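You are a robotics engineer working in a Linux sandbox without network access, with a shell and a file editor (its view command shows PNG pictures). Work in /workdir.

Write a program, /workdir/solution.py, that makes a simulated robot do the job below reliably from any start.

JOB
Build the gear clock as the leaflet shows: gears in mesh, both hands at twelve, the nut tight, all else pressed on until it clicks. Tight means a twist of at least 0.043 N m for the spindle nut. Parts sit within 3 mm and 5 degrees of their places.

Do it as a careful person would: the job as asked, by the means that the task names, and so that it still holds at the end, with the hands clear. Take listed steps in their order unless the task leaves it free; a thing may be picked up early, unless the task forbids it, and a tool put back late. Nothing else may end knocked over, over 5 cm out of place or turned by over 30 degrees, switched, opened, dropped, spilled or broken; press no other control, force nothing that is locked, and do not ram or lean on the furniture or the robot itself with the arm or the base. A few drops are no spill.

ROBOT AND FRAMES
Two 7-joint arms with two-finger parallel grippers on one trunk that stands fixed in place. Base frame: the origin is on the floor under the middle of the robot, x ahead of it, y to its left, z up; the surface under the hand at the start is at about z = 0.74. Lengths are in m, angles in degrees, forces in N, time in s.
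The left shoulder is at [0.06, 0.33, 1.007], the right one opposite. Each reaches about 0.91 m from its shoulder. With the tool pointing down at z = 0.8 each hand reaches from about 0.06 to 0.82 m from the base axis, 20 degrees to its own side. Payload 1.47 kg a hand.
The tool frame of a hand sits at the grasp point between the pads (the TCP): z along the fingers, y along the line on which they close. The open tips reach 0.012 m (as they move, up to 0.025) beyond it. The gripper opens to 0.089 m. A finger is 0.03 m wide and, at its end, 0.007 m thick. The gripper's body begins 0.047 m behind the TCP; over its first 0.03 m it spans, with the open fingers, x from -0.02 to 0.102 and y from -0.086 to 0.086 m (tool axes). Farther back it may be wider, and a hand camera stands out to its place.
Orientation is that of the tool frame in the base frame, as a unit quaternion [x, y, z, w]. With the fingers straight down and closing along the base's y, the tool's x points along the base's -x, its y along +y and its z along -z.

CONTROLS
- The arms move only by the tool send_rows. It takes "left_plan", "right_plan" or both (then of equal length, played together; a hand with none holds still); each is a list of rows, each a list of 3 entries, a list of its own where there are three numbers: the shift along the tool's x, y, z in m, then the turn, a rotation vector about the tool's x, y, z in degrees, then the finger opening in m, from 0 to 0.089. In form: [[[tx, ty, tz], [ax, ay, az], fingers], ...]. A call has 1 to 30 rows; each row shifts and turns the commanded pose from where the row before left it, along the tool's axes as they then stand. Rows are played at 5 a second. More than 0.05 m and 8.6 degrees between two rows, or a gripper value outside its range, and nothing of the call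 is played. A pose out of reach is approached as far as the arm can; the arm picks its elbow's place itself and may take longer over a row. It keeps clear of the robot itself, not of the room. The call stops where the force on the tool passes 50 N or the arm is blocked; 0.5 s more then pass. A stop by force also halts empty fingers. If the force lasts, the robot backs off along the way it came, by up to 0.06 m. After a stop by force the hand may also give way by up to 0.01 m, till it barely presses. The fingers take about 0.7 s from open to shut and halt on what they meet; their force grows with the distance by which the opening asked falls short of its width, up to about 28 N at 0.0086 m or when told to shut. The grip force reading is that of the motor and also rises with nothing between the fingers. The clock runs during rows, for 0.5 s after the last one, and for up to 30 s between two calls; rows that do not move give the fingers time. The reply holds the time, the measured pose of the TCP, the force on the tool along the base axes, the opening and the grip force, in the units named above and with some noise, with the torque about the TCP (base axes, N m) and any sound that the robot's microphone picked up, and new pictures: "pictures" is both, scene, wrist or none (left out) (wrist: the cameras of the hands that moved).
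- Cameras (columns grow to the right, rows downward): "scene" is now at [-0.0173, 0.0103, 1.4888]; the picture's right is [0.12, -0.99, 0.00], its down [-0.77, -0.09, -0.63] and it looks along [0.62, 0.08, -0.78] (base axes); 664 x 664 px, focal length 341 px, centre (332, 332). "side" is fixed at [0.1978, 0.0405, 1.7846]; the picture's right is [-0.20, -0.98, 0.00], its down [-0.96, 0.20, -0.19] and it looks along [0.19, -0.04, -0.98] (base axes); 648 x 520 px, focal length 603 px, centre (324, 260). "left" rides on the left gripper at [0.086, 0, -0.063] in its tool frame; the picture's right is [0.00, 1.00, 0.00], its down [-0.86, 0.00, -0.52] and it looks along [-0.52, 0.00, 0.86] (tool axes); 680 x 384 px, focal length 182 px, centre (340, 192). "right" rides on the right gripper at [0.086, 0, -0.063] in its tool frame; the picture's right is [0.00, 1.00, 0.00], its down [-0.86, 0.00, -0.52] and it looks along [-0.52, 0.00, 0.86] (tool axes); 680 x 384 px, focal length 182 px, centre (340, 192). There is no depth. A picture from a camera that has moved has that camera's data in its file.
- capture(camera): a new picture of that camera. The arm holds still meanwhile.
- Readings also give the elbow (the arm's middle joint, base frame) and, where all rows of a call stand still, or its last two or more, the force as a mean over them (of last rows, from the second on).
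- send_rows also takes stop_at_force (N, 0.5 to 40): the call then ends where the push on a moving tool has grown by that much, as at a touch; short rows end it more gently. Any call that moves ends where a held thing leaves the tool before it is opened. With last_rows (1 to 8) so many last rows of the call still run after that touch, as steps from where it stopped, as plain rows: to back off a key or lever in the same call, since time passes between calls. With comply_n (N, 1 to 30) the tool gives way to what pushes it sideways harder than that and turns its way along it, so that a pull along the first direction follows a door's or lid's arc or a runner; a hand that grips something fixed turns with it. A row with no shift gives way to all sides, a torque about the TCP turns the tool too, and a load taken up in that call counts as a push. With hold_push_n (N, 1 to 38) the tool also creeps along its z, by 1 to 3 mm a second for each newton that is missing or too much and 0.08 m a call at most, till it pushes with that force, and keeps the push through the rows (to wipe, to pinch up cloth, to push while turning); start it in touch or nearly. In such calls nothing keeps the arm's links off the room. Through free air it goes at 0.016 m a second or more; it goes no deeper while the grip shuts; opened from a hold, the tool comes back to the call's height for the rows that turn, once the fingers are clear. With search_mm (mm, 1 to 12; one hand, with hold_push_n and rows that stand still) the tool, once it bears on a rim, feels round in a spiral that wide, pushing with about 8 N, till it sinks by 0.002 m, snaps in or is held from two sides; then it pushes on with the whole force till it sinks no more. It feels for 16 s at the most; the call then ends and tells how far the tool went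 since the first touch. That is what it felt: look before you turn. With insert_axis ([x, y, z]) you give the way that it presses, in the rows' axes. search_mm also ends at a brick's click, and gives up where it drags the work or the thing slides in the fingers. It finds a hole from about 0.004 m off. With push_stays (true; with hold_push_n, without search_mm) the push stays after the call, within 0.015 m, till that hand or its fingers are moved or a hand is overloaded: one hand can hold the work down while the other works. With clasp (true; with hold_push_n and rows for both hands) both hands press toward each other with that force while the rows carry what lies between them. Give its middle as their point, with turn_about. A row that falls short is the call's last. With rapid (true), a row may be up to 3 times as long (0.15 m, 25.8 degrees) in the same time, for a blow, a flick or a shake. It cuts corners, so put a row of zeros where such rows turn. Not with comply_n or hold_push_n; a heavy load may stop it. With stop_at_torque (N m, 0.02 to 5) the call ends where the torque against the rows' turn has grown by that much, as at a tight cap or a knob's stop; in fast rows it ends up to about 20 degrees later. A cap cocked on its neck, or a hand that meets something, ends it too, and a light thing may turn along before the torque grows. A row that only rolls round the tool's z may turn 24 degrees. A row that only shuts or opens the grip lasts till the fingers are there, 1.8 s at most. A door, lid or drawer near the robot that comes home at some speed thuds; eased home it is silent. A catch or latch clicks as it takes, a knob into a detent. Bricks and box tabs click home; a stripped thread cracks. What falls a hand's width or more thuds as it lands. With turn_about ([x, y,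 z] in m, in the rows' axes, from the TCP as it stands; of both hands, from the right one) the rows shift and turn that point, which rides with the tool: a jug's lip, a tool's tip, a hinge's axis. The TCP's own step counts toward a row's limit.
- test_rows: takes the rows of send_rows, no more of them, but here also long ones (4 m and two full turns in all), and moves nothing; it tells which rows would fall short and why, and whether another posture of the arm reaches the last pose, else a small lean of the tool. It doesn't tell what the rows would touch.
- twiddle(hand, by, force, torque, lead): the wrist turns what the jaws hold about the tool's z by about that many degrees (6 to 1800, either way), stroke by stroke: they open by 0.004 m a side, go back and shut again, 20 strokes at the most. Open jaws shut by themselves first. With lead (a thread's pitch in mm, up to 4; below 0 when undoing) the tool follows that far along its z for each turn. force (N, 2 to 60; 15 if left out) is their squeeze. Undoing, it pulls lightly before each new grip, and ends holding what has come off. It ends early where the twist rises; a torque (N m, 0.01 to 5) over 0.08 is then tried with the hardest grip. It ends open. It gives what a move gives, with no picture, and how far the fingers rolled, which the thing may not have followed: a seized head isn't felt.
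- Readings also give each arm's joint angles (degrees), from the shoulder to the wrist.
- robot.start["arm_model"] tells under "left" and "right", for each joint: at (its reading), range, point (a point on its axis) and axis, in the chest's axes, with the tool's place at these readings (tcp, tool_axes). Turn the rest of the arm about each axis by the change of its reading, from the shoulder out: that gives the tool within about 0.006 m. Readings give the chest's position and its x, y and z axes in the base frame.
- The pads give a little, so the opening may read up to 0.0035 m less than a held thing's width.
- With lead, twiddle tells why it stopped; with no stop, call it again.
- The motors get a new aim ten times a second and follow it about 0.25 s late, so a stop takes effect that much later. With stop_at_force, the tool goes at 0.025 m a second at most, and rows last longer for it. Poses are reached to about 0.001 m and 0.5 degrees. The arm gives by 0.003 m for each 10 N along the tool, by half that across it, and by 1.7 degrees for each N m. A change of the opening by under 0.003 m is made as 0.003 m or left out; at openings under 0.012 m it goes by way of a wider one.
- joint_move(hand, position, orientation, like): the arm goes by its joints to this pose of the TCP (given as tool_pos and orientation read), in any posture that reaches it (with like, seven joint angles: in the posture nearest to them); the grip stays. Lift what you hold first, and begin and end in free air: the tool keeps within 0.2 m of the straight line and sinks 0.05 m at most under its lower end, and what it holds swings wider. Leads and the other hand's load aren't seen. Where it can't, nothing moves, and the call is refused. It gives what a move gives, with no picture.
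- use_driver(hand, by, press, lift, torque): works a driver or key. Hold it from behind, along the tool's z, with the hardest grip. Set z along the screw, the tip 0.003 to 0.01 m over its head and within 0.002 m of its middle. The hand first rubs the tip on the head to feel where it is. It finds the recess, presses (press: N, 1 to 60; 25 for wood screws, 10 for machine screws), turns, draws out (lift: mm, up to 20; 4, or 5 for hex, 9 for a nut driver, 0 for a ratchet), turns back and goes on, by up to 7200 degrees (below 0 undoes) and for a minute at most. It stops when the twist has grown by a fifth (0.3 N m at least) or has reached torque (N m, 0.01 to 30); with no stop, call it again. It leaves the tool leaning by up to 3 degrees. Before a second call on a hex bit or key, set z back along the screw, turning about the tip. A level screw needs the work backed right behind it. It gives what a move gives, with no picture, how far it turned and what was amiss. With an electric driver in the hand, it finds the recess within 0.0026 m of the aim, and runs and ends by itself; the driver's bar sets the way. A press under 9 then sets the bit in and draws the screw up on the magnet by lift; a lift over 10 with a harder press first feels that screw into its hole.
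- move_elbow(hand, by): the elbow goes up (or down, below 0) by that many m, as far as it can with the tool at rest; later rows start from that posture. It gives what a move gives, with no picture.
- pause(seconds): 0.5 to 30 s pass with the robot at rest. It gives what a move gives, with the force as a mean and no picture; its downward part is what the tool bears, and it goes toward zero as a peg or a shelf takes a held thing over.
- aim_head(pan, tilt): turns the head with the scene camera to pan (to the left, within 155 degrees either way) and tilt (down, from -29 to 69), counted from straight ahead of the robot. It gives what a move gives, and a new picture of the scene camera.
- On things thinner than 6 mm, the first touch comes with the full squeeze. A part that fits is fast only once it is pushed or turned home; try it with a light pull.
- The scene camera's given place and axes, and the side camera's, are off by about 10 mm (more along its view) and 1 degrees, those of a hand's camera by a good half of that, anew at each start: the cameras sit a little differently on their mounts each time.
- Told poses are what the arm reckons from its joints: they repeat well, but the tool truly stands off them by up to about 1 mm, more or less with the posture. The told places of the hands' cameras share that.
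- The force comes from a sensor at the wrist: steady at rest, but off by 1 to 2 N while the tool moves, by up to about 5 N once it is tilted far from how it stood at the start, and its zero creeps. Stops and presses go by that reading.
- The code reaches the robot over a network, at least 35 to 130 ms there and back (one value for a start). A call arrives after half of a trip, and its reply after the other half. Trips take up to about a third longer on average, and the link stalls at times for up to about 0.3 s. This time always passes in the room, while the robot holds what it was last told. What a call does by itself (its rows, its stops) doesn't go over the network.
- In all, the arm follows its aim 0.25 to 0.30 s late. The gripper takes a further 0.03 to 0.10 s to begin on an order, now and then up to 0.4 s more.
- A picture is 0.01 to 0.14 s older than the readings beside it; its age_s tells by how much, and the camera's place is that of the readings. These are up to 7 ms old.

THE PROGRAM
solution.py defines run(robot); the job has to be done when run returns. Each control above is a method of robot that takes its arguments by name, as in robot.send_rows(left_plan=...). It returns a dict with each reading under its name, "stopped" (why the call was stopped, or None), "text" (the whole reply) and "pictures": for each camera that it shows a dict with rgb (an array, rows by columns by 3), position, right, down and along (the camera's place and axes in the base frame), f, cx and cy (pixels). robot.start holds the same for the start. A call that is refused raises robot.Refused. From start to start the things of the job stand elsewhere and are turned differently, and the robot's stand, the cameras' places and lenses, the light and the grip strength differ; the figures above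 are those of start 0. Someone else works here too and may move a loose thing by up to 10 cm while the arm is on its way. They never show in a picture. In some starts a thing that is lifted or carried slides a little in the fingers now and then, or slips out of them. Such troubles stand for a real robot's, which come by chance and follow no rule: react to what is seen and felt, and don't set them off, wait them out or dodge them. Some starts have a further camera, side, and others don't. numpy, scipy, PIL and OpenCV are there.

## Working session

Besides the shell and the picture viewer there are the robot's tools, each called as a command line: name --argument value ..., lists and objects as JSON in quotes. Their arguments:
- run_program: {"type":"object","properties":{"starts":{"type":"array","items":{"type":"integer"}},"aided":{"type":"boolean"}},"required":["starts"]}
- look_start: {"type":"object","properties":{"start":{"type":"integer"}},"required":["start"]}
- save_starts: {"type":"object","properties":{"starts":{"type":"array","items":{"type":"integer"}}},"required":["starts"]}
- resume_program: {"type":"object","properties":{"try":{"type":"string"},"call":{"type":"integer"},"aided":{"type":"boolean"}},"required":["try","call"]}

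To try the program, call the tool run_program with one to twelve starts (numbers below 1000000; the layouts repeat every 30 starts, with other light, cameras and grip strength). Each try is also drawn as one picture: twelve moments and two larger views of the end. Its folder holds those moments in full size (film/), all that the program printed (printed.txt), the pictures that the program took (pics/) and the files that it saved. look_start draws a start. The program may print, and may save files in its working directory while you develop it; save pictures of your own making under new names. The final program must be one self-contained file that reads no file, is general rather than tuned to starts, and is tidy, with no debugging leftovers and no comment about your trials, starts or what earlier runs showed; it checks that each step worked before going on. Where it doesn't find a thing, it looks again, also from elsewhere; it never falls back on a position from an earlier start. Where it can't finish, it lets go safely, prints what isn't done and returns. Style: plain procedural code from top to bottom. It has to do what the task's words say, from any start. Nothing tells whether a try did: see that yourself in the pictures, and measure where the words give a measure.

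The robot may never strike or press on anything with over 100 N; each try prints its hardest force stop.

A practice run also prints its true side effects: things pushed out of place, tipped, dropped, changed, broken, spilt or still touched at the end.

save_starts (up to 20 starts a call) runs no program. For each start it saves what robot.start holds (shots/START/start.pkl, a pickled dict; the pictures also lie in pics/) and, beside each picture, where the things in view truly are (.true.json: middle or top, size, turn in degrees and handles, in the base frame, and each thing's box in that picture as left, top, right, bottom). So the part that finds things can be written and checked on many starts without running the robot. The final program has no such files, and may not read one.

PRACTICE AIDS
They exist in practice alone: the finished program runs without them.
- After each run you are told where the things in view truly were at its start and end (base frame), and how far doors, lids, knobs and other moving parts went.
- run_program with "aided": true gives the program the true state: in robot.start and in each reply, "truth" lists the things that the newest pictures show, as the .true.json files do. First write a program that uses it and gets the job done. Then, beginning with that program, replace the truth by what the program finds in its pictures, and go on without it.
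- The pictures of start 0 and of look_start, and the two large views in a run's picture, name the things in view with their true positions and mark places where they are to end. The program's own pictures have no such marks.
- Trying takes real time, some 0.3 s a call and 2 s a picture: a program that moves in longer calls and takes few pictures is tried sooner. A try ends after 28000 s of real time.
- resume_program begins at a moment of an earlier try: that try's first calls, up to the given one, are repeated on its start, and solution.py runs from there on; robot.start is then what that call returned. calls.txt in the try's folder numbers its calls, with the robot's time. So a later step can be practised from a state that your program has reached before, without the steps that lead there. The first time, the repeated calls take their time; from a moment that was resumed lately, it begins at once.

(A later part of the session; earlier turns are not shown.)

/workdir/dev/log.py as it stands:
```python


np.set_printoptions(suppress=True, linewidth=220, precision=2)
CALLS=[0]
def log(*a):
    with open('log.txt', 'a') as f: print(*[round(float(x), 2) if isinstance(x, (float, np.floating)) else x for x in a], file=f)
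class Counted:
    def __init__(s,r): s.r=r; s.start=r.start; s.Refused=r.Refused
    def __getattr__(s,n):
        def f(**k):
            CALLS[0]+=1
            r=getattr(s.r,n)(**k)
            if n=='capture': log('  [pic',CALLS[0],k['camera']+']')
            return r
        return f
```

View /workdir/dev/a.png

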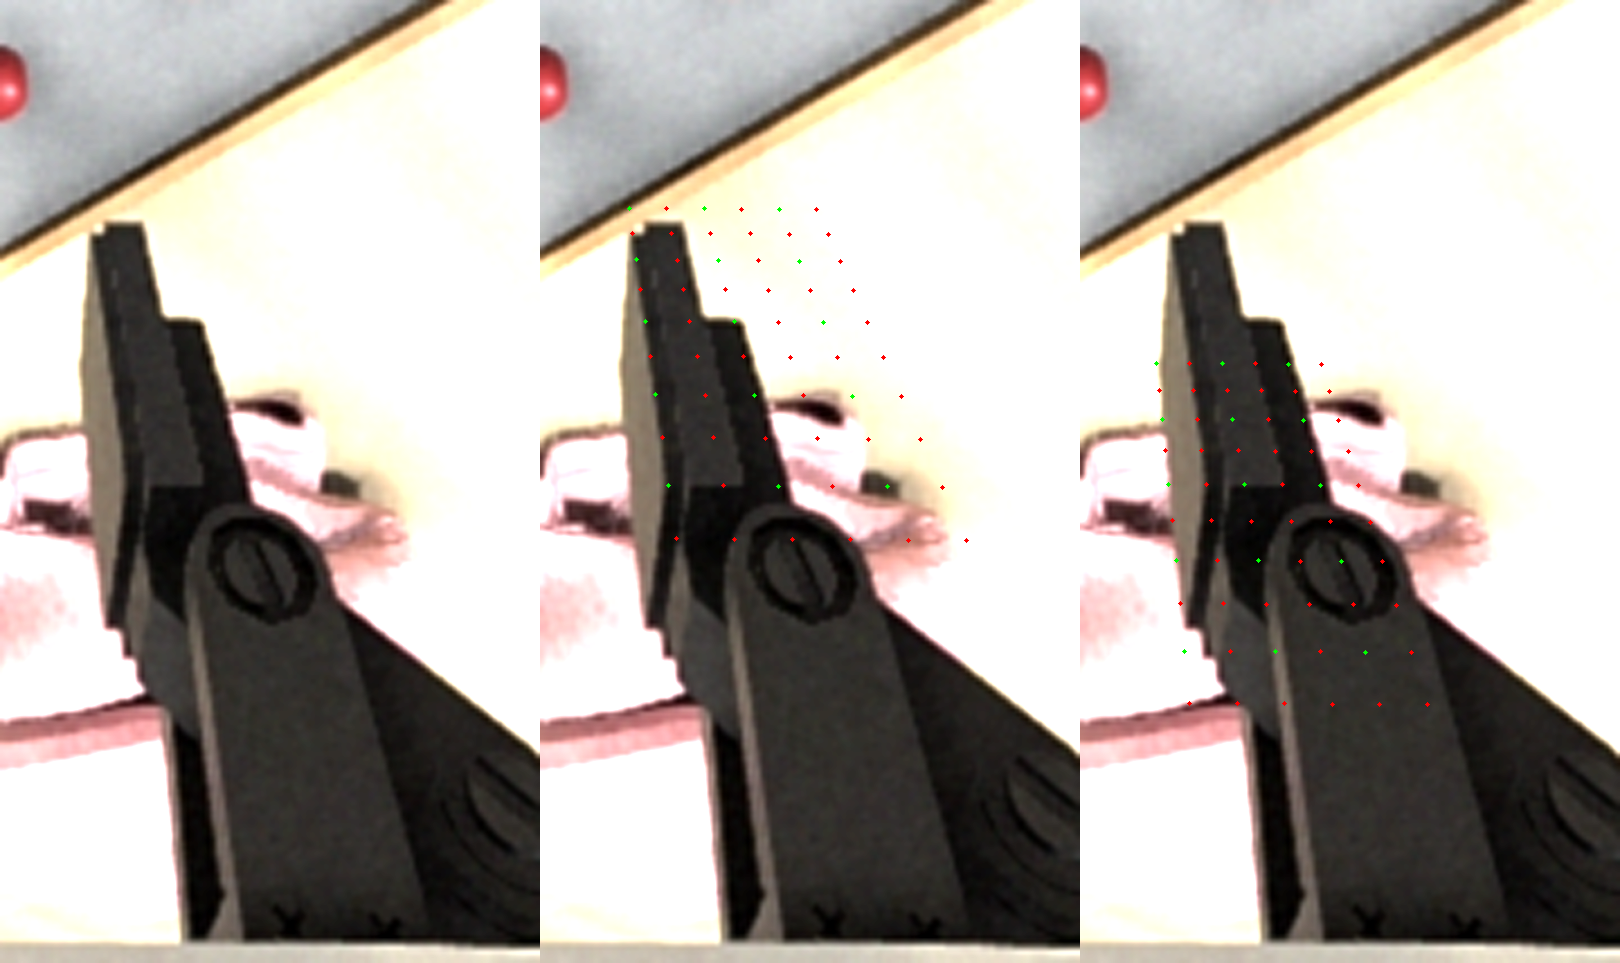

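```bash
cd /workdir && wc -l src/*.py && cat build.py && cat src/10_head.py src/15_parts.py
```

```text
  130 src/10_head.py
   94 src/15_parts.py
  154 src/20_pictures.py
   62 src/30_plaque.py
  220 src/40_find.py
  154 src/50_motion.py
  128 src/60_ready.py
  119 src/65_search.py
  239 src/70_fetch.py
  388 src/80_fit.py
 1688 total
import sys,glob
fs=sorted(glob.glob('/workdir/src/*.py'))
final='final' in sys.argv
t=''
for f in fs:
    t+=open(f).read()
    if f.endswith('10_head.py') and not final: t+=open('/workdir/dev/log.py').read()
if final: t=''.join(l for l in t.splitlines(True) if not l.rstrip().endswith('#dev'))
else:
    t+='\n\n_run=run\ndef run(robot):\n    import traceback\n    try: _run(Counted(robot))\n    except Exception: log(traceback.format_exc()); raise\n'
    for a in sys.argv[1:]: t+=open(a).read()
open('/workdir/solution.py','w').write(t); compile(t,'s','exec'); print(len(t.splitlines()),'lines')
"""Builds the gear clock. Lengths are in mm and angles in degrees; a pose is x, y, z and the turn about the vertical."""
from itertools import product
from types import SimpleNamespace

import cv2
import numpy as np
from scipy.optimize import least_squares
from scipy.spatial.transform import Rotation

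UP = np.array([0.0, 0.0, 1.0])
DOWN = np.diag([-1.0, 1.0, -1.0])
STILL = np.zeros(3)
TIP = 25.7  # how far the fingertips stand beyond the TCP when they hold a part
GRIP_SHIFT = 0.6  # how far to the side of the TCP the squeezing fingers hold a part
TRAVEL = 75  # height of the TCP over the plaque at which a held part clears everything
REACH = 690  # horizontal distance from its shoulder up to which a hand works well
EDGE = 10.5  # how far from the fingers' middle a part is held that is to stand out at their edge


# Geometry

def spin(degrees):
    """Rotation matrices about the vertical."""
    c, s = np.cos(np.radians(degrees)), np.sin(np.radians(degrees))
    o = np.zeros_like(c)
    return np.stack([c, -s, o, s, c, o, o, o, o + 1], -1).reshape(np.shape(c) + (3, 3))


def turned(rotvec):
    return Rotation.from_rotvec(rotvec, degrees=True).as_matrix()


def turn_of(matrix):
    return Rotation.from_matrix(matrix).as_rotvec(degrees=True)


def unit(v):
    return v / (np.linalg.norm(v, axis=-1, keepdims=True) + 1e-12)


def bearing(v):
    return np.degrees(np.arctan2(v[1], v[0]))


def wrapped(angle, period=360):
    return (angle + period / 2) % period - period / 2


def apart(a, b):
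    """The horizontal distance between points."""
    return np.linalg.norm(np.asarray(a)[..., :2] - np.asarray(b)[..., :2], axis=-1)


def with_height(point, height):
    return np.r_[point[:2], height]


def placed(points, pose):
    """Points of a thing in the base frame."""
    return points @ np.swapaxes(spin(pose[..., 3]), -1, -2) + pose[..., None, :3]


def on_plaque(plaque, spot, height=0.0):
    return plaque[:3] + spin(plaque[3]) @ [spot[0], spot[1], height]


def spot_of(plaque, points):
    """Where points lie on the plaque, along its length and across it."""
    return ((points[..., :3] - plaque[:3]) @ spin(plaque[3]))[..., :2]


# Outlines of the things

def wall(points, normals, profile):
    """Outline of an upright wall: per point its outward normal and a rib of (inset, height) steps."""
    profile = np.array(list(profile) + [profile[-1]] * (6 - len(profile)), float)
    out = np.c_[unit(np.array(normals, float)), np.zeros(len(points))]
    foot = np.c_[points, np.zeros(len(points))]
    ribs = foot[:, None] - out[:, None] * profile[:, :1] + UP * profile[:, 1:]
    return np.concatenate([out[:, None], ribs], 1)


def ring(radius, profile, count, centre=(0, 0)):
    out = spin(np.arange(count) * 360 / count)[:, :2, 0]
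    return wall(np.add(centre, radius * out), out, profile)


def edge(start, end, profile, count):
    """A straight wall whose outside lies to the right of the way from start to end."""
    way = np.subtract(end, start)
    points = start + way * (np.arange(count)[:, None] + 0.5) / count
    return wall(points, [[way[1], -way[0]]] * count, profile)


def mirrored(corners, profile, counts):
    """Walls along a chain of corners and along its mirror image in the x axis."""
    walls = []
    for (ax, ay), (bx, by), count in zip(corners, corners[1:], counts):
        walls += [edge((bx, by), (ax, ay), profile, count), edge((ax, -ay), (bx, -by), profile, count)]
    return np.concatenate(walls)


def circles(radii, height):
    return np.concatenate([ring(radius, [(0, height)], 16)[:, 1] for radius in radii])


def dome(height, depth, radius):
    angles = np.radians([0, 20, 40, 60, 80])
    return [(0, 0)] + list(zip(radius * (1 - np.cos(angles)), height - depth + depth * np.sin(angles)))


def gear_outline(teeth):
    pitch = 1.5 * teeth
    tooth = mirrored([(pitch - 3, 1.9), (pitch - 0.5, 1.9), (pitch + 2.5, 0.65)], [(0, 0), (0, 3.5)], [1, 2])
    tip = edge((pitch + 2.5, -0.6), (pitch + 2.5, 0.6), [(0, 0), (0, 3.5)], 1)
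    rim = [np.concatenate([tooth, tip]) @ spin(360 * k / teeth).T for k in range(teeth)]
    return np.concatenate(rim + [ring(7.7, [(0, 12.7)], 24), ring(3.1, [(0, 12.7)], 16)])


FLAT = [(0, 0)]
WARM = np.array([1, -0.5, -0.5])
BOARD = np.array([125, 85])
DIAL = (-58, 4)
AXLES = [(42, 38), (80.6, 23.95), (77.3, -14), (42.95, -26.55)]
PLAQUE = np.concatenate(
    [ring(59.35, [(0, 0), (0, 2.3)], 120, DIAL)] + [ring(8, [(0, 0), (0, 1.1)], 24, axle) for axle in AXLES]
    + [edge((-108, 80.45), (108, 80.45), FLAT, 70), edge((108, -80.45), (-108, -80.45), FLAT, 70),
       edge((120.55, 68), (120.55, -68), FLAT, 44), edge((-120.55, -68), (-120.55, 68), FLAT, 44)])
BARE_SPOTS = [(54, -58), (55, 64), (-103, -64), (-103, 68)]
HUB_TOP = np.concatenate([ring(7.7, FLAT, 24), ring(3.1, FLAT, 16)])


def make_part(fit, outline, least, tone, period, width, height, radius, tips, ledge=0.0):
    """least: likeness that it must reach in a picture; period: turn after which it looks the same;
    width: finger gap on it; tips: fingertips over its foot in a grip; ledge: height of what lies under them."""
    return SimpleNamespace(fit=fit, outline=outline, least=least, tone=np.array(tone), period=period, width=width,
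                           height=height, radius=radius, tips=tips, ledge=ledge, fallen=[], lean=0, petals=False)


def fallen_as(part, outline, period, height, lean):
    """A part in another posture; lean is the tilt that tips it onto its next face."""
    return SimpleNamespace(**{**vars(part), **dict(outline=outline, period=period, height=height, lean=lean, tips=2)})


def lying(part, side):
    """Outline of a round piece of a part that lies with its foot toward +x. side: its heights and radii."""
    side = np.array([(part.height / 2 - height, radius) for height, radius in reversed(side)])
    corners = np.r_[[(side[0, 0], 0)], side, [(side[-1, 0], 0)]]
    counts = np.ceil(apart(corners[1:], corners[:-1]) * 6 / part.radius).astype(int)
    outline = mirrored(corners, [(inset * part.radius, 0) for inset in (0.4, 0.1, 0, 0, 0.1, 0.4)], counts)
    bulge = np.sqrt(np.clip(np.interp(outline[:, 1:, 0], *side.T) ** 2 - outline[:, 1:, 1] ** 2, 0, None))
    outline[:, 1:, 2] = part.radius + bulge * np.repeat([-1, 1], 3)
    return outline


def may_fall(part, *pieces):
    """Adds how a round part looks when it stands on its head and when it lies."""
    top = part.height
    on_head = np.concatenate([ring(pieces[0][0][1], [(0, top / 2), (0, top)], 40), ring(2.6, [(0, top)], 20)])
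    part.fallen = [fallen_as(part, on_head, 0, top, 72),
                   fallen_as(part, np.concatenate([lying(part, side) for side in pieces]), 180, 2 * part.radius, 62)]
    return part


def gear(teeth, tone):
    return make_part("mesh", gear_outline(teeth), 0.24, tone, 360 / teeth, 15.7, 12.7, 1.5 * teeth + 2.5, 6, 3.7)


def knob(fit, radius, profile, width, tone):
    part = make_part(fit, ring(radius, profile, 48), 0.33, tone, 0, width, profile[-1][1], radius, 2.5)
    return may_fall(part, [(height, radius - inset) for inset, height in profile])


def clock_hand(radius, bore, corners, counts):
    hub = np.concatenate([ring(radius, [(0, 0), (0, 8.8)], 40), ring(bore, [(0, 8.8)], 16)])
    blade = mirrored(corners, [(0, 0), (0, 1.2)], counts)
    part = make_part("click", np.concatenate([hub, blade]), 0.32, (-0.05, 0.2, -1.8), 360, 2 * radius, 9, radius, 2.8)
    part.blade = blade
    return part


def rose(tone):
    body = ring(13.1, [(0, 0), (0, 8.5), (-1.2, 11), (-1.2, 13)], 60)
    outline = np.concatenate([body, ring(1.2, [(0, 18.3)], 8), ring(5, [(0, 19.5)], 12)])
    part = make_part("click", outline, 0.2, tone, 0, 29, 21, 14.5, 6.5)
    part.petals = True
    return may_fall(part, [(0, 13.1), (8.3, 13.1)], [(11.5, 14), (15, 11), (19, 6)])


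# Tones are logarithms of red to green, blue to green and green, relative to the dial's colour.
PARTS = {
    "brass gear": gear(16, (0.15, -0.45, -0.35)),
    "silver gear": gear(11, (-0.06, 0.16, -0.25)),
    "copper gear": gear(14, (0.46, -0.25, -0.88)),
    "black gear": gear(10, (-0.05, 0.17, -1.2)),
    "cap": knob("click", 6.4, dome(12.2, 3.9, 6.4), 12.9, (0.66, 0.16, -1.15)),
    "pearl": knob("click", 6.05, dome(14.1, 5.9, 6.05), 11.7, (0.03, 0.08, -0.3)),
    "hour hand": clock_hand(8.45, 4.3, [(9, 1.25), (16, 1.25), (20, 5), (29, 0)], [4, 4, 7]),
    "minute hand": clock_hand(6.95, 3.25, [(8, 1.25), (26, 1.25), (30, 3), (39, 0)], [10, 3, 6]),
    "nut": knob("screw", 6.9, dome(14.4, 6.9, 6.9), 13.7, (0.2, -0.45, -0.55)),
    "cream rose": rose((0.06, -0.02, -0.58)),
    "pink rose": rose((0.39, 0.15, -0.95)),
    "brown rose": rose((0.38, -0.14, -1.45)),
    "teal rose": rose((-0.47, 0.11, -0.88)),
}
TRAY_DEPTH, TABLE_DEPTH, DIAL_HEIGHT = 12.7, 18.7, 2.3


def make_step(name, spot, pin, home):
    """spot: place on the plaque; pin: height of the pin there; home: height of the part's foot when it is home."""
    return SimpleNamespace(name=name, part=PARTS[name], spot=np.array(spot), pin=pin, home=home,
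                           mate=None, yaw=None, done=False)


def leaflet_steps():
    steps = [make_step(name + " gear", axle, 20.3, 1.2)
             for name, axle in zip(("brass", "silver", "copper", "black"), AXLES)]
    for before, step in zip(steps, steps[1:]):
        step.mate = before
    steps += [make_step("cap", axle, 20.3, 14.7) for axle in AXLES]
    steps += [make_step("pearl", DIAL + 47 * spin(angle)[:2, 0], 7.8, 2.3) for angle in (90, 0, -90, 180)]
    steps += [make_step(name, DIAL, 30, home) for name, home in (("hour hand", 4), ("minute hand", 13.3), ("nut", 23))]
    roses = ("cream", (-1, 64)), ("pink", (102, 56.3)), ("brown", (102, -55.8)), ("teal", (6, -61))
    return steps + [make_step(name + " rose", spot, 5.5, 0) for name, spot in roses]
```

```bash
cd /workdir && cat src/50_motion.py src/60_ready.py src/65_search.py
```

```text
# Moving an arm

def make_arm(robot, name, side):
    arm = SimpleNamespace(robot=robot, name=name, side=side, shoulder=np.array([60, 330 * side]), mount=np.zeros(6),
                          white=None, park=None, held=None, source=None, lost_at=None, clicked=False)
    read(arm, robot.start)
    arm.aim, arm.aim_axes, arm.opening = arm.at, arm.axes, min(arm.gap, 89)
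    return arm


def read(arm, reply):
    """Takes the arm's readings from a reply."""
    arm.at = 1000 * np.array(reply[arm.name + "_tool_pos"])
    arm.axes = Rotation.from_quat(reply[arm.name + "_orientation"]).as_matrix()
    arm.gap = 1000 * reply[arm.name + "_finger_gap"]
    arm.force = np.array(reply[arm.name + "_force"])
    arm.twist = reply[arm.name + "_moment"][2]
    arm.joints = reply[arm.name + "_joint angles"]
    arm.elbow = 1000 * np.array(reply[arm.name + "_elbow"])
    arm.stopped = reply.get("stopped")
    heard = str(reply.get("heard"))
    if "snap" in heard or "pop" in heard:
        arm.clicked = heard.rfind("snap") > heard.rfind("pop")
    if "left the tool" in str(arm.stopped):
        arm.lost_at = arm.at
    if reply.get("heard") or (arm.stopped and "as much as was asked" not in arm.stopped): log("   !!", reply.get("heard"), arm.stopped)  #dev


def play(arm, rows, **options):
    plan = [[(shift / 1000).tolist(), turn.tolist(), arm.opening / 1000] for shift, turn in rows]
    read(arm, arm.robot.send_rows(**{arm.name + "_plan": plan}, **options))


def facing(yaw):
    """Tool axes with the fingers straight down; at yaw 0 the camera is on the robot's side."""
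    return spin(yaw) @ DOWN


def yaw_of(axes):
    return bearing(-axes[:, 0])


def glide(arm, goal, axes=None, step=40, turn_step=8, rest=1, **options):
    """Moves the tool on a straight line and keeps track of the commanded pose. Tells if it ran to the end."""
    start, start_axes = arm.aim, arm.aim_axes
    way = np.asarray(goal, float) - start
    turn = STILL if axes is None else turn_of(start_axes.T @ axes)
    count = max(1, int(np.ceil(max(np.linalg.norm(way) / step, np.linalg.norm(turn) / turn_step))))
    rows = [((start_axes @ turned(turn * i / count)).T @ way / count, turn / count) for i in range(count)]
    rows += [(STILL, STILL)] * rest
    share = 1
    for first in range(0, len(rows), 30):
        play(arm, rows[first:first + 30], **options)
        if arm.stopped and "row's line" not in arm.stopped:
            arm.aim, arm.aim_axes = arm.at, arm.axes
            return False
        if arm.stopped:
            whole, done = np.r_[way, turn], np.r_[arm.at - start, turn_of(start_axes.T @ arm.axes)]
            share = np.clip(done @ whole / (whole @ whole + 1e-9), -1, 1)
            break
    arm.aim, arm.aim_axes = start + share * way, start_axes @ turned(share * turn)
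    return not arm.stopped


def go(arm, goal, yaw=None):
    """Moves through free air, by the short way round the robot's side. Tells if the tool got there."""
    axes = arm.aim_axes if yaw is None else facing(yaw)
    if yaw is not None and abs(yaw - yaw_of(arm.aim_axes)) > 170:
        glide(arm, (arm.aim + goal) / 2, facing((yaw + yaw_of(arm.aim_axes)) / 2), rest=0)
    for _ in range(3):
        glide(arm, goal, axes, step=40 if arm.held is None else 18)
        miss = turn_of(axes.T @ arm.axes)
        if np.linalg.norm(arm.at - goal) < 3 and np.linalg.norm(miss) < 2:
            arm.aim, arm.aim_axes = arm.aim + 0.3 * (arm.at - arm.aim), arm.aim_axes @ turned(0.3 * miss)
            return True
        log("   go short", arm.name, goal, arm.at, miss, arm.joints)  #dev
        play(arm, [(STILL, STILL)] * 3)
        arm.aim, arm.aim_axes = arm.at, arm.axes
    return False


def centre_on(arm, goal):
    """Nudges the tool until it is read to stand over a point."""
    for _ in range(4):
        if apart(goal, arm.at) < 0.35:
            break
        glide(arm, arm.aim + 0.8 * np.r_[(goal - arm.at)[:2], 0])


def set_fingers(arm, opening):
    arm.opening = opening
    play(arm, [(STILL, STILL)] * 2)


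def lower(arm, level, force, step=1):
    """Goes straight down to a height, or until the push has grown by a force. Tells if it met something."""
    return not glide(arm, with_height(arm.aim, level), step=step, rest=0, stop_at_force=force)


def tips_level(arm):
    return arm.at[2] - tip_length(arm.gap)


def look(arm):
    view = make_view(arm.robot.capture(camera=arm.name)["pictures"][arm.name], arm.mount)
    log("  at", arm.at.tolist() + [yaw_of(arm.axes), arm.gap], "lean", elbow_lean(arm))  #dev
    return hide_fingers(dict(view, white=arm.white), arm.at, arm.axes, arm.gap)


def within_reach(arm, point, reach):
    """The point, drawn toward the shoulder if it lies farther from it than the reach."""
    way = point[:2] - arm.shoulder
    return np.r_[arm.shoulder + unit(way) * min(np.linalg.norm(way), reach), point[2]]


def yaw_choices(arm, point):
    """The yaws that the wrist allows over a point with the camera not beyond it."""
    return arm.side * np.arange(arm.side * bearing(point[:2] - arm.shoulder) + 20, 121)


def easy_yaw(arm, point):
    """A yaw that keeps the camera on the robot's side and the wrist away from its limit."""
    return arm.side * max(0, arm.side * bearing(point[:2] - arm.shoulder) + 40)


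def elbow_lean(arm):
    """How far the elbow stands to the side of the line from the shoulder to the tool."""
    return (spin(-bearing(arm.at[:2] - arm.shoulder)) @ (arm.elbow - with_height(arm.shoulder, 0)))[1]


def raise_elbow(arm):
    before = arm.at, elbow_lean(arm), arm.joints  #dev
    read(arm, arm.robot.move_elbow(hand=arm.name, by=0.15))
    arm.aim, arm.aim_axes = arm.at, arm.axes
    log("  elbow", arm.name, "moved", arm.at - before[0], "lean", before[1], elbow_lean(arm), before[2], arm.joints)  #dev


def unwind(arm, place):
    """Draws the arm back to a place, in a posture with the elbow up and room to turn the wrist."""
    yaw = easy_yaw(arm, place)
    if arm.joints[6] < 0:
        go(arm, arm.aim, yaw)
        raise_elbow(arm)
        go(arm, place, yaw)
    else:
        go(arm, place, -40 * arm.side)
    log("before", arm.at, arm.joints)  #dev
    read(arm, arm.robot.joint_move(hand=arm.name, position=(place / 1000).tolist(),
                                   orientation=Rotation.from_matrix(facing(yaw)).as_quat().tolist(),
                                   like=[bearing(place[:2] - arm.shoulder) * -arm.side, -40, 0, 148, 0, 70, -135]))
    arm.aim, arm.aim_axes = arm.at, arm.axes
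    log("unwound", arm.at, arm.joints)  #dev


# Getting ready

def rise(job, arm):
    if arm.aim[2] < job.plaque[2] + TRAVEL - 3:
        go(arm, with_height(arm.aim, job.plaque[2] + TRAVEL))


def travel(job, arm, point, yaw, height=TRAVEL):
    """Goes over a point by a way that clears everything. Tells if the tool got there."""
    rise(job, arm)
    if arm.held is None and abs(elbow_lean(arm)) > 90:
        raise_elbow(arm)
    return go(arm, with_height(point, job.plaque[2] + height), yaw)


def park(job, arm):
    travel(job, arm, arm.park, easy_yaw(arm, arm.park), 220)


def use(job, arm):
    """Gives an arm the room to work."""
    if job.arm is not None and job.arm is not arm:
        park(job, job.arm)
    job.arm = arm
    return arm


def stretch(arm, *points):
    return max(apart(arm.shoulder, point) for point in points)


def handiest(job, *points):
    return min(job.arms, key=lambda arm: stretch(arm, *points))


def reaches(job, arm, points, reach=REACH):
    """Tells if points lie within an arm's reach and clear of the other arm's parking place."""
    other = next(one for one in job.arms if one is not arm)
    return (apart(points, arm.shoulder) < reach) & (apart(points, other.park) > 200)


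def spot_with_head(job, picture):
    pose = spot_plaque(make_view(picture), with_height(np.array([500, 0]), job.plaque[2]), 300)
    if pose is not None:
        job.plaque = pose
    return pose is not None


def search_with_head(job):
    """Looks for the plaque with the head's camera in several directions."""
    if job.arm is not None:
        park(job, job.arm)
    return any(spot_with_head(job, job.robot.aim_head(pan=pan, tilt=52)["pictures"]["scene"]) for pan in (0, 25, -25))


def track_plaque(job, view):
    """Updates the plaque's pose if a picture shows it about where it was."""
    pose = fit_plaque(view, job.plaque, [3, 3, 1, 1], [6, 4, 3, 2, 1.5, 1.5], 72)
    if pose is None or apart(pose, job.plaque) > 3 or abs(pose[3] - job.plaque[3]) > 1:
        return False
    job.plaque = pose
    return True


def refind_plaque(job, arm):
    """Looks for a plaque that is no longer where it was."""
    log("REFIND plaque")  #dev
    for turn in (0, 40, 70):
        place = within_reach(arm, job.plaque, 640)
        travel(job, arm, place, easy_yaw(arm, place) + turn * arm.side, 150)
        pose = see_plaque(look(arm), job.plaque[:3], 1)
        if pose is not None:
            job.plaque = pose
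            return True
        if turn:
            search_with_head(job)
    return False


def calibrate(job, arm):
    """Learns how the hand's camera sits on its mount, from pictures of the plaque and a touch on it."""
    arm.opening, arm.mount, sightings = 89, np.zeros(6), []
    for x, y, height, yaw in ((0, 0, 150, 20), (-30, 60, 150, 70), (0, -50, 150, 120),
                              (-20, 50, 75, 120), (10, -40, 75, 70), (30, 40, 75, 20)):
        travel(job, arm, within_reach(arm, job.plaque[:3] + [x, y * arm.side, 0], 650), yaw * arm.side, height)
        view = look(arm)
        pose = see_plaque(view, job.plaque[:3], 8)
        if pose is not None:
            sightings.append((view, pose))
            job.plaque = np.r_[pose[:2], job.plaque[2], pose[3]]
    if len(sightings) < 5:
        return False
    plaque, _, agreed = fit_mount(sightings, job.plaque[2])
    if not agreed:
        return False
    spot = min((on_plaque(plaque, spot) for spot in BARE_SPOTS), key=lambda point: stretch(arm, point))
    arm.opening = 0
    travel(job, arm, spot, easy_yaw(arm, spot))
    lower(arm, plaque[2] + TIP + 10, 3, 3)
    touched = lower(arm, plaque[2] + TIP - 10, 3)
    level = tips_level(arm)
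    log("touch", touched, arm.at, level)  #dev
    rise(job, arm)
    if not touched:
        return False
    job.plaque, arm.mount, agreed = fit_mount(sightings, level)
    arm.white = tone_at(sightings[0][0], on_plaque(job.plaque, DIAL) + circles([22, 28], DIAL_HEIGHT))
    log("RESULT", arm.name, job.plaque.tolist() + arm.mount.tolist() + arm.white.tolist())  #dev
    return agreed and track_plaque(job, look(arm))


def get_ready(job):
    seen = spot_with_head(job, job.robot.start["pictures"]["scene"])
    for arm in job.arms:
        arm.park = np.array([350, job.plaque[1] + 470 * arm.side, job.plaque[2] + 220])
        unwind(arm, arm.park)
    if not seen and not search_with_head(job):
        return False
    for arm in reversed(job.arms):
        for _ in range(4):
            if calibrate(job, use(job, arm)):
                break
            search_with_head(job)
        else:
            return False
    return True


# Searching for a part

VIEWPOINTS = [(0, 270), (0, -270), (0, 60), (0, -60), (-90, 170), (-90, -170), (70, 220), (70, -220),
              (-70, 380), (-70, -380), (70, 390), (70, -390), (-120, 0)]


def seat_of(job, step, height=0.0):
    return on_plaque(job.plaque, step.spot, height)


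def can_fit(job, arm, seat):
    return stretch(arm, seat) < REACH or arm is handiest(job, seat)


def arm_for(job, point, seat):
    """The arm that reaches both a part and its seat, else the one that is nearer to the part."""
    arms = [arm for arm in job.arms if can_fit(job, arm, seat) and reaches(job, arm, point)]
    return min(arms, key=lambda arm: (max(stretch(arm, point, seat), REACH - 40), arm is not job.arm),
               default=handiest(job, point))


def loose_parts(job, view, part, centre, half, wary=False):
    fitted = [(seat_of(job, step, step.home + step.part.height / 2), step.part.width / 2 if wary else step.part.radius)
              for step in job.steps if step.done]
    return spot_parts(view, job.plaque, part, centre, half, fitted, wary)


def look_closely(job, step, sight):
    """Looks at a part with the fingers over it, following it if it has moved and turning the hand if it shows poorly.

    Returns the sighting, or None.
    """
    for turn in (0, 40, 80):
        arm = use(job, arm_for(job, sight.pose, seat_of(job, step)))
        arm.opening = step.part.width + 12
        place = within_reach(arm, sight.pose, REACH + 15)
        travel(job, arm, place, arm.side * min(120, abs(easy_yaw(arm, place)) + turn))
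        sights = loose_parts(job, look(arm), step.part, place, 110)
        near = [seen for seen in sights if apart(seen.pose, place) < 20]
        if near and near[0].score > step.part.least + 0.1 * (turn < 80):
            return near[0]
        if sights and turn == 40:
            sight = min(sights, key=lambda seen: apart(seen.pose, place))
        log("  look again", turn)  #dev
    return None


def look_down(job, arm, point, ahead):
    """A close picture with the fingers so far beyond a point, as the reach and the leaflet allow."""
    yaws = yaw_choices(arm, point)
    wanted = point[:3] + ahead * spin(yaws)[..., 0]
    places = np.array([within_reach(arm, place, REACH) for place in wanted])
    places[:, 0] = np.minimum(places[:, 0], job.plaque[0] + 100)
    best = np.argmin(apart(places, wanted) + 0.2 * abs(yaws - easy_yaw(arm, point)))
    arm.opening = 89
    travel(job, arm, places[best], yaws[best])
    glide(arm, with_height(arm.aim, job.plaque[2] + 54), step=11, rest=2)
    return look(arm)


def examine(job, step, points, checked):
    """Looks from straight above at points where the part may be, until it is found upright or fallen."""
    for point in points:
        if any(apart(point, other) < 6 for other in checked):
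            continue
        checked.append(point)
        arm = use(job, arm_for(job, point, seat_of(job, step)))
        sight = identify(look_down(job, arm, point, 80), job.plaque, step.part, point[:3])
        if sight is not None and all(apart(sight.pose, seat_of(job, other)) > (other.part.width + step.part.width) / 2 - 4
                                     for other in job.steps if other.done):
            return sight
    return None


def search_near(job, step, point, checked):
    """Searches around a point for a part that may have fallen."""
    for ahead in (45, -20):
        view = look_down(job, use(job, arm_for(job, point, seat_of(job, step))), point, ahead)
        sights = loose_parts(job, view, step.part, point, 110, True)
        sights.sort(key=lambda seen: apart(seen.pose, point) - 200 * seen.score)
        sight = examine(job, step, [seen.pose for seen in sights[:3]], checked)
        if sight is not None:
            return sight
    return None


def search(job, step, wary, checked):
    """Searches from one viewpoint after another; when wary, also for a fallen part."""
    seat = seat_of(job, step)
    for viewpoint in list(job.viewpoints):
        place = job.plaque[:3] + [*viewpoint, 0]
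        arm = use(job, handiest(job, place))
        arm.opening = 89
        log("  survey", viewpoint, arm.name, "WARY" * wary)  #dev
        travel(job, arm, within_reach(arm, place, 660), easy_yaw(arm, place), 140)
        sights = [seen for seen in loose_parts(job, look(arm), step.part, arm.at, 150, wary)
                  if all(apart(seen.pose, point) > 6 for point in checked)][:4]
        if wary:
            sight = examine(job, step, [seen.pose for seen in sights], checked)
        else:
            sights.sort(key=lambda seen: not can_fit(job, arm_for(job, seen.pose, seat), seat))
            sight = next(filter(None, (look_closely(job, step, seen) for seen in sights)), None)
        if sight is not None:
            job.viewpoints.sort(key=lambda other: other != viewpoint)
            return sight
    return None


def find_part(job, step, left_at, lost_at, duds):
    """Looks where the part was left or lost, then everywhere: warily first if one of its kind may have fallen.

    duds: places where what was taken for it could not be picked up.
    """
    checked, wary, lead = list(duds), step.name in job.upset, left_at if lost_at is None else lost_at
    return (left_at is not None and examine(job, step, [left_at], checked)
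            or lead is not None and search_near(job, step, lead, checked)
            or search(job, step, wary, checked) or search(job, step, not wary, list(duds)) or None)
```

```bash
cd /workdir && cat src/70_fetch.py
```

```text
# Handling a part

FINGERS = np.array([[x, side * y, 0] for x in (-15, -8, 0, 8, 15) for y in (0, 4, 8) for side in (-1, 1)], float)
FINGER_SIDES = np.array([[0, side, 0] for side in (-1, 1) * 15])


def finger_prints(point, yaws, opening, shift=0.0):
    """Points under the open fingers, for each of the yaws, with a point so far from their middle."""
    prints = FINGERS + FINGER_SIDES * opening / 2 - [shift, 0, 0]
    return placed(prints, np.c_[np.tile(point[:3], (len(yaws), 1)), yaws])


def turn_missing(job, step, yaw):
    """How far a part at this yaw has to turn: a hand to twelve, a gear into mesh with the gear before it."""
    if step.part.period == 360:
        return wrapped(job.plaque[3] + 90 - yaw)
    mate = step.mate
    if mate is None:
        return 0 * yaw
    way = bearing(step.spot - mate.spot)
    meshed = way + 180 + ((way - mate.yaw) / mate.part.period + 0.5) * step.part.period
    return wrapped(job.plaque[3] + meshed - yaw, step.part.period)


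def off_flats(part, turn):
    """By how much the fingers miss the flats of a hand's eight-sided hub when it is turned so far against them."""
    return wrapped(turn - 22.5, 45) * (part.period == 360)


def tips_over(sight, yaw, shift):
    """Tells if a fallen part that is gripped in this way comes nearer to upright when the hand leans over."""
    return (shift == EDGE) & ((abs(wrapped(yaw - sight.pose[3])) < 20) | (sight.part.period == 0))


def obstacles(job, sight):
    """Points around a part that would stop or catch the fingers, and how sure that is for each."""
    view, pose = sight.view, sight.pose
    grid = level_grid(pose + [0, 0, 3, 0], 44, 2).reshape(-1, 3)
    ground = ground_at(job.plaque, grid)
    sure = 1.0 * (ground > pose[2] + 5)
    for step in job.steps:
        sure[apart(grid, seat_of(job, step)) < (step.part.width / 2 if step.done else 3)] = 1
    beyond = apart(grid, pose) - apart(sight.part.outline[:, 1:], STILL).max()
    pixels = project(view, grid)
    low = (beyond > 2) & (np.maximum(ground, pose[2]) < job.plaque[2] - 7) & in_picture(view, pixels)
    if (low & (beyond < 9)).any():
        tones = tone_of(sample(cv2.blur(view["rgb"], (3, 3)), pixels))
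        unlike = tone_gap(tones, np.median(tones[low & (beyond < 9)], 0))
        sure[low] = np.clip(np.maximum(10 * unlike - 1.5, 6 * busy(view, grid) - 3.6), 0, 1)[low]
    return grid, sure


def crowding(job, sight, yaws, shift, opening):
    """For each yaw, how much stands where the fingers come down on a part or close."""
    points, sure = obstacles(job, sight)
    local = (points - sight.pose[:3]) @ spin(yaws) + [shift, 0, 0]
    depth = ([15, opening / 2 + 9] - abs(local[..., :2])).min(-1)
    return np.sqrt(np.clip(depth / 5 + 0.5, 0, 1) @ sure)


def grip_costs(job, arm, step, sight, yaws, shift, opening):
    """How ill each yaw suits the room around a part and what the part needs next."""
    part, pose = sight.part, sight.pose
    cost = busy(sight.view, finger_prints(pose + [0, 0, 3, 0], yaws, opening, shift)).mean(1)
    cost += 0.4 * crowding(job, sight, yaws, shift, opening) + 0.002 * abs(yaws - easy_yaw(arm, pose))
    if sight.slope.any():
        return cost - 4 * np.sign(shift) * spin(yaws)[:, :2, 0] @ sight.slope
    if part.lean:
        cost += 0.01 * abs(wrapped(yaws - pose[3], 90)) * bool(part.period)
        return cost + 0.05 * bool(shift) - 0.4 * tips_over(sight, yaws, shift)
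    if part.period == 360:
        later = yaws + turn_missing(job, step, pose[3])
        cost += 0.02 * abs(later[:, None] - yaw_choices(arm, seat_of(job, step))[4:-4]).min(1)
        cost += 0.1 * abs(off_flats(part, pose[3] - yaws))
    return cost + 0.6 * bool(shift)


def choose_grip(job, step, sight, failed):
    """The best grip on a part that is unlike the failed ones. Its shift moves the part toward the fingers' edge."""
    awkward = failed or sight.part.lean or sight.slope.any() or step.name in job.upset
    arms = [arm for arm in job.arms if arm is job.arm or failed and reaches(job, arm, sight.pose)]
    grips = []
    for arm, shift, slack in product(arms, (0, EDGE, -EDGE), (12, 7)) if awkward else [(job.arm, 0, 12)]:
        yaws, opening = yaw_choices(arm, sight.pose), sight.part.width + slack
        cost = grip_costs(job, arm, step, sight, yaws, shift, opening) + 0.2 * (arm is not job.arm) - 0.03 * slack
        for old in failed[-3:]:
            moved = apart(shift * spin(yaws)[..., 0], old.shift * spin(old.yaw)[:, 0]) + abs(opening - old.opening)
            cost += np.exp(-(wrapped(yaws - old.yaw, 180) / 25) ** 2 - (moved / 12) ** 2)
        grips.append(SimpleNamespace(cost=cost.min(), arm=arm, yaw=yaws[cost.argmin()], shift=shift, opening=opening))
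    g = min(grips, key=lambda grip: grip.cost); log("  choice", g.cost, g.arm.name, g.yaw, g.shift, g.opening, "crowding", crowding(job, sight, np.array([g.yaw]), g.shift, g.opening))  #dev
    return min(grips, key=lambda grip: grip.cost)


def in_hand(arm, hold):
    """The poses that a part has for given holds, which are poses relative to the hand."""
    yaw = yaw_of(arm.axes)
    return np.concatenate([arm.at + hold[..., :3] @ spin(yaw).T, yaw + hold[..., 3:]], -1)


def fit_hold(view, arm, part):
    """How the held part sits between the fingers in a picture. Only petals let it sit off their middle."""
    view = brightened(view)
    swing, sideways = part.period / 2 * (part.fit == "mesh"), 2 * part.petals
    changes = np.array([[x, y, 0, turn] for x in np.arange(-8, 8.1, 0.5) for y in np.arange(-sideways, sideways + 0.1, 0.5)
                        for turn in np.arange(-swing, swing + 1, 2)])
    scores = edge_scores(view, part.outline, in_hand(arm, arm.held + changes), 0.7)
    rough = arm.held + changes[np.argmax(scores - abs(changes) @ [0.02, 0.01, 0, 0.002])]
    hold, _ = fit_outline(lambda trial: [(view, in_hand(arm, trial))], part.outline, rough,
                          [1.5, 0.3 + sideways / 2, 0.01, 0.01 + swing / 4], [3, 2.5, 2, 1.5], swell=0.7)
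    log("  held", hold, "change", hold - arm.held, "score", edge_scores(view, part.outline, in_hand(arm, hold)))  #dev
    return hold


def tool_for(arm, point, yaw):
    """Where the TCP is when the held part's foot is at a point."""
    return point[:3] - spin(yaw) @ arm.held[:3]


def holds(arm, part):
    return abs(arm.gap - part.width) < (0.45 * part.width if part.lean else 3)


def release(job, arm):
    set_fingers(arm, arm.gap + 7)
    arm.held = None
    rise(job, arm)


def grasp(job, arm, sight, grip, leeway):
    """Feels for the ground beside a part, grips the part and lifts it, even if the fingers end on something that is
    higher by up to a leeway. Returns how much higher that was."""
    part, pose, aside = sight.part, sight.pose, -grip.shift * spin(grip.yaw)[:, 0]
    arm.opening = grip.opening
    if not travel(job, arm, pose[:3] + aside, grip.yaw):
        return np.inf
    zero = arm.force[2]
    touched = (lower(arm, pose[2] + 25 + TIP, 4, 4)
               or lower(arm, job.plaque[2] - TABLE_DEPTH + part.ledge + TIP - 5, 3, 1.5))
    felt = tips_level(arm)
    higher = felt - part.ledge - pose[2]
    log("  felt", higher, "yaw", grip.yaw, "shift", grip.shift)  #dev
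    if not touched or higher > leeway:
        rise(job, arm)
        return higher
    ground = pose[2] + higher * (higher < 3)
    middle = at_level(sight.view, pose[:3] + part.height / 2 * UP, ground + part.height / 2)
    arm.source = with_height(middle, ground)
    go(arm, with_height(middle + aside, max(ground + part.tips, felt + 1) + TIP))
    set_fingers(arm, 0)
    yaw = yaw_of(arm.axes)
    along, _, below = spin(-yaw) @ (arm.source - arm.at)
    arm.held = np.array([along, GRIP_SHIFT, below, pose[3] - yaw - off_flats(part, pose[3] - yaw)])
    log("  grip", arm.gap, arm.held, arm.source)  #dev
    if holds(arm, part):
        glide(arm, arm.aim + 6 * UP, step=3, rest=3)
        log("  lift pull", zero - arm.force[2])  #dev
    if not holds(arm, part) or zero - arm.force[2] > 2.2:
        release(job, arm)
    rise(job, arm)
    return higher


def push_plaque(job, arm, pose):
    """Pushes the plaque by its edge away from a part that lies against it."""
    spot = spot_of(job.plaque, pose)
    outward = np.sign(spot) * (abs(spot) - BOARD == past_edge(job.plaque, pose))
    rim = np.where(outward, outward * BOARD, spot - 40 * np.sign(spot))
    start, end = (on_plaque(job.plaque, rim + way * outward, TIP - 6) for way in (19, -14))
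    yaws = yaw_choices(arm, start)
    arm.opening = 0
    log("PUSH plaque", spot, start, end)  #dev
    if travel(job, arm, start, yaws[abs(wrapped(yaws - bearing(end - start) + 90, 180)).argmin()]):
        if not lower(arm, start[2], 3, 2):
            glide(arm, end, step=4, stop_at_force=15)
            log("  pushed", arm.at - end, arm.force)  #dev
            glide(arm, start)
    refind_plaque(job, arm)


def put_down(job, arm, spot, yaw):
    """Sets the held part down at a free spot, with the hand as near to a yaw as it gets."""
    log("PUT DOWN", spot, yaw)  #dev
    yaws = yaw_choices(arm, spot)
    yaw = yaws[abs(wrapped(yaws - yaw)).argmin()]
    goal = tool_for(arm, spot, yaw)
    travel(job, arm, goal, yaw)
    if not lower(arm, goal[2] + 10, 4, 3):
        lower(arm, goal[2] - 10, 3)
    release(job, arm)


def lean_yaw(job, arm):
    """The yaw at which the hand leans over sideways to its forearm, away from the leaflet."""
    way = on_plaque(job.plaque, DIAL)[:2] - arm.shoulder
    return arm.side * np.clip(arm.side * bearing(way) + 125, 75, 110)


def rest_spot(job, arm):
    """A free point of the dial on an arm's side."""
    spots = [on_plaque(job.plaque, DIAL + 40 * spin(angle)[:2, 0], DIAL_HEIGHT) for angle in (45, 135, 225, 315)]
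    return max(spots, key=lambda spot: spot @ spin(115 * arm.side)[:, 0])


def tip_over(job, arm, part, spot):
    """Leans the hand over a spot, so that the part at the edge of its fingers comes down on its next face."""
    yaw = lean_yaw(job, arm)
    axes = facing(yaw) @ turned([0, part.lean, 0])
    middle = DOWN @ (arm.held[:3] + part.height / 2 * UP)
    travel(job, arm, spot - axes @ middle, yaw)
    glide(arm, arm.aim, axes, turn_step=5, rest=2)
    log("TIP OVER", spot, yaw, arm.at - arm.aim, turn_of(axes.T @ arm.axes), arm.joints, arm.elbow)  #dev
    if not lower(arm, spot[2] + 45, 4, 3):
        lower(arm, spot[2] + 15, 3)
    log("   down at", arm.at - spot, arm.gap)  #dev
    release(job, arm)
    go(arm, arm.aim, yaw)


def take_to_dial(job, arm, sight, grip):
    """Leaves a fallen or badly gripped part on the dial: tipped toward upright, or else turned so that it can be."""
    spot = rest_spot(job, arm)
    if tips_over(sight, grip.yaw, grip.shift):
        tip_over(job, arm, sight.part, spot)
    elif sight.part.lean:
        put_down(job, arm, spot, yaw_choices(arm, spot).mean() - arm.held[3])
    else:
        put_down(job, arm, spot, grip.yaw)
    return spot


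def hand_over(job, arm, step, sight):
    """Leaves the held part where the other arm reaches it."""
    spot = free_spot(sight.view, arm.source, step.part,
                     lambda grid: np.all([reaches(job, one, grid, REACH - 15) for one in job.arms], 0))
    spot = rest_spot(job, arm) if spot is None else spot
    put_down(job, arm, spot, yaw_of(arm.axes))
    return spot
```

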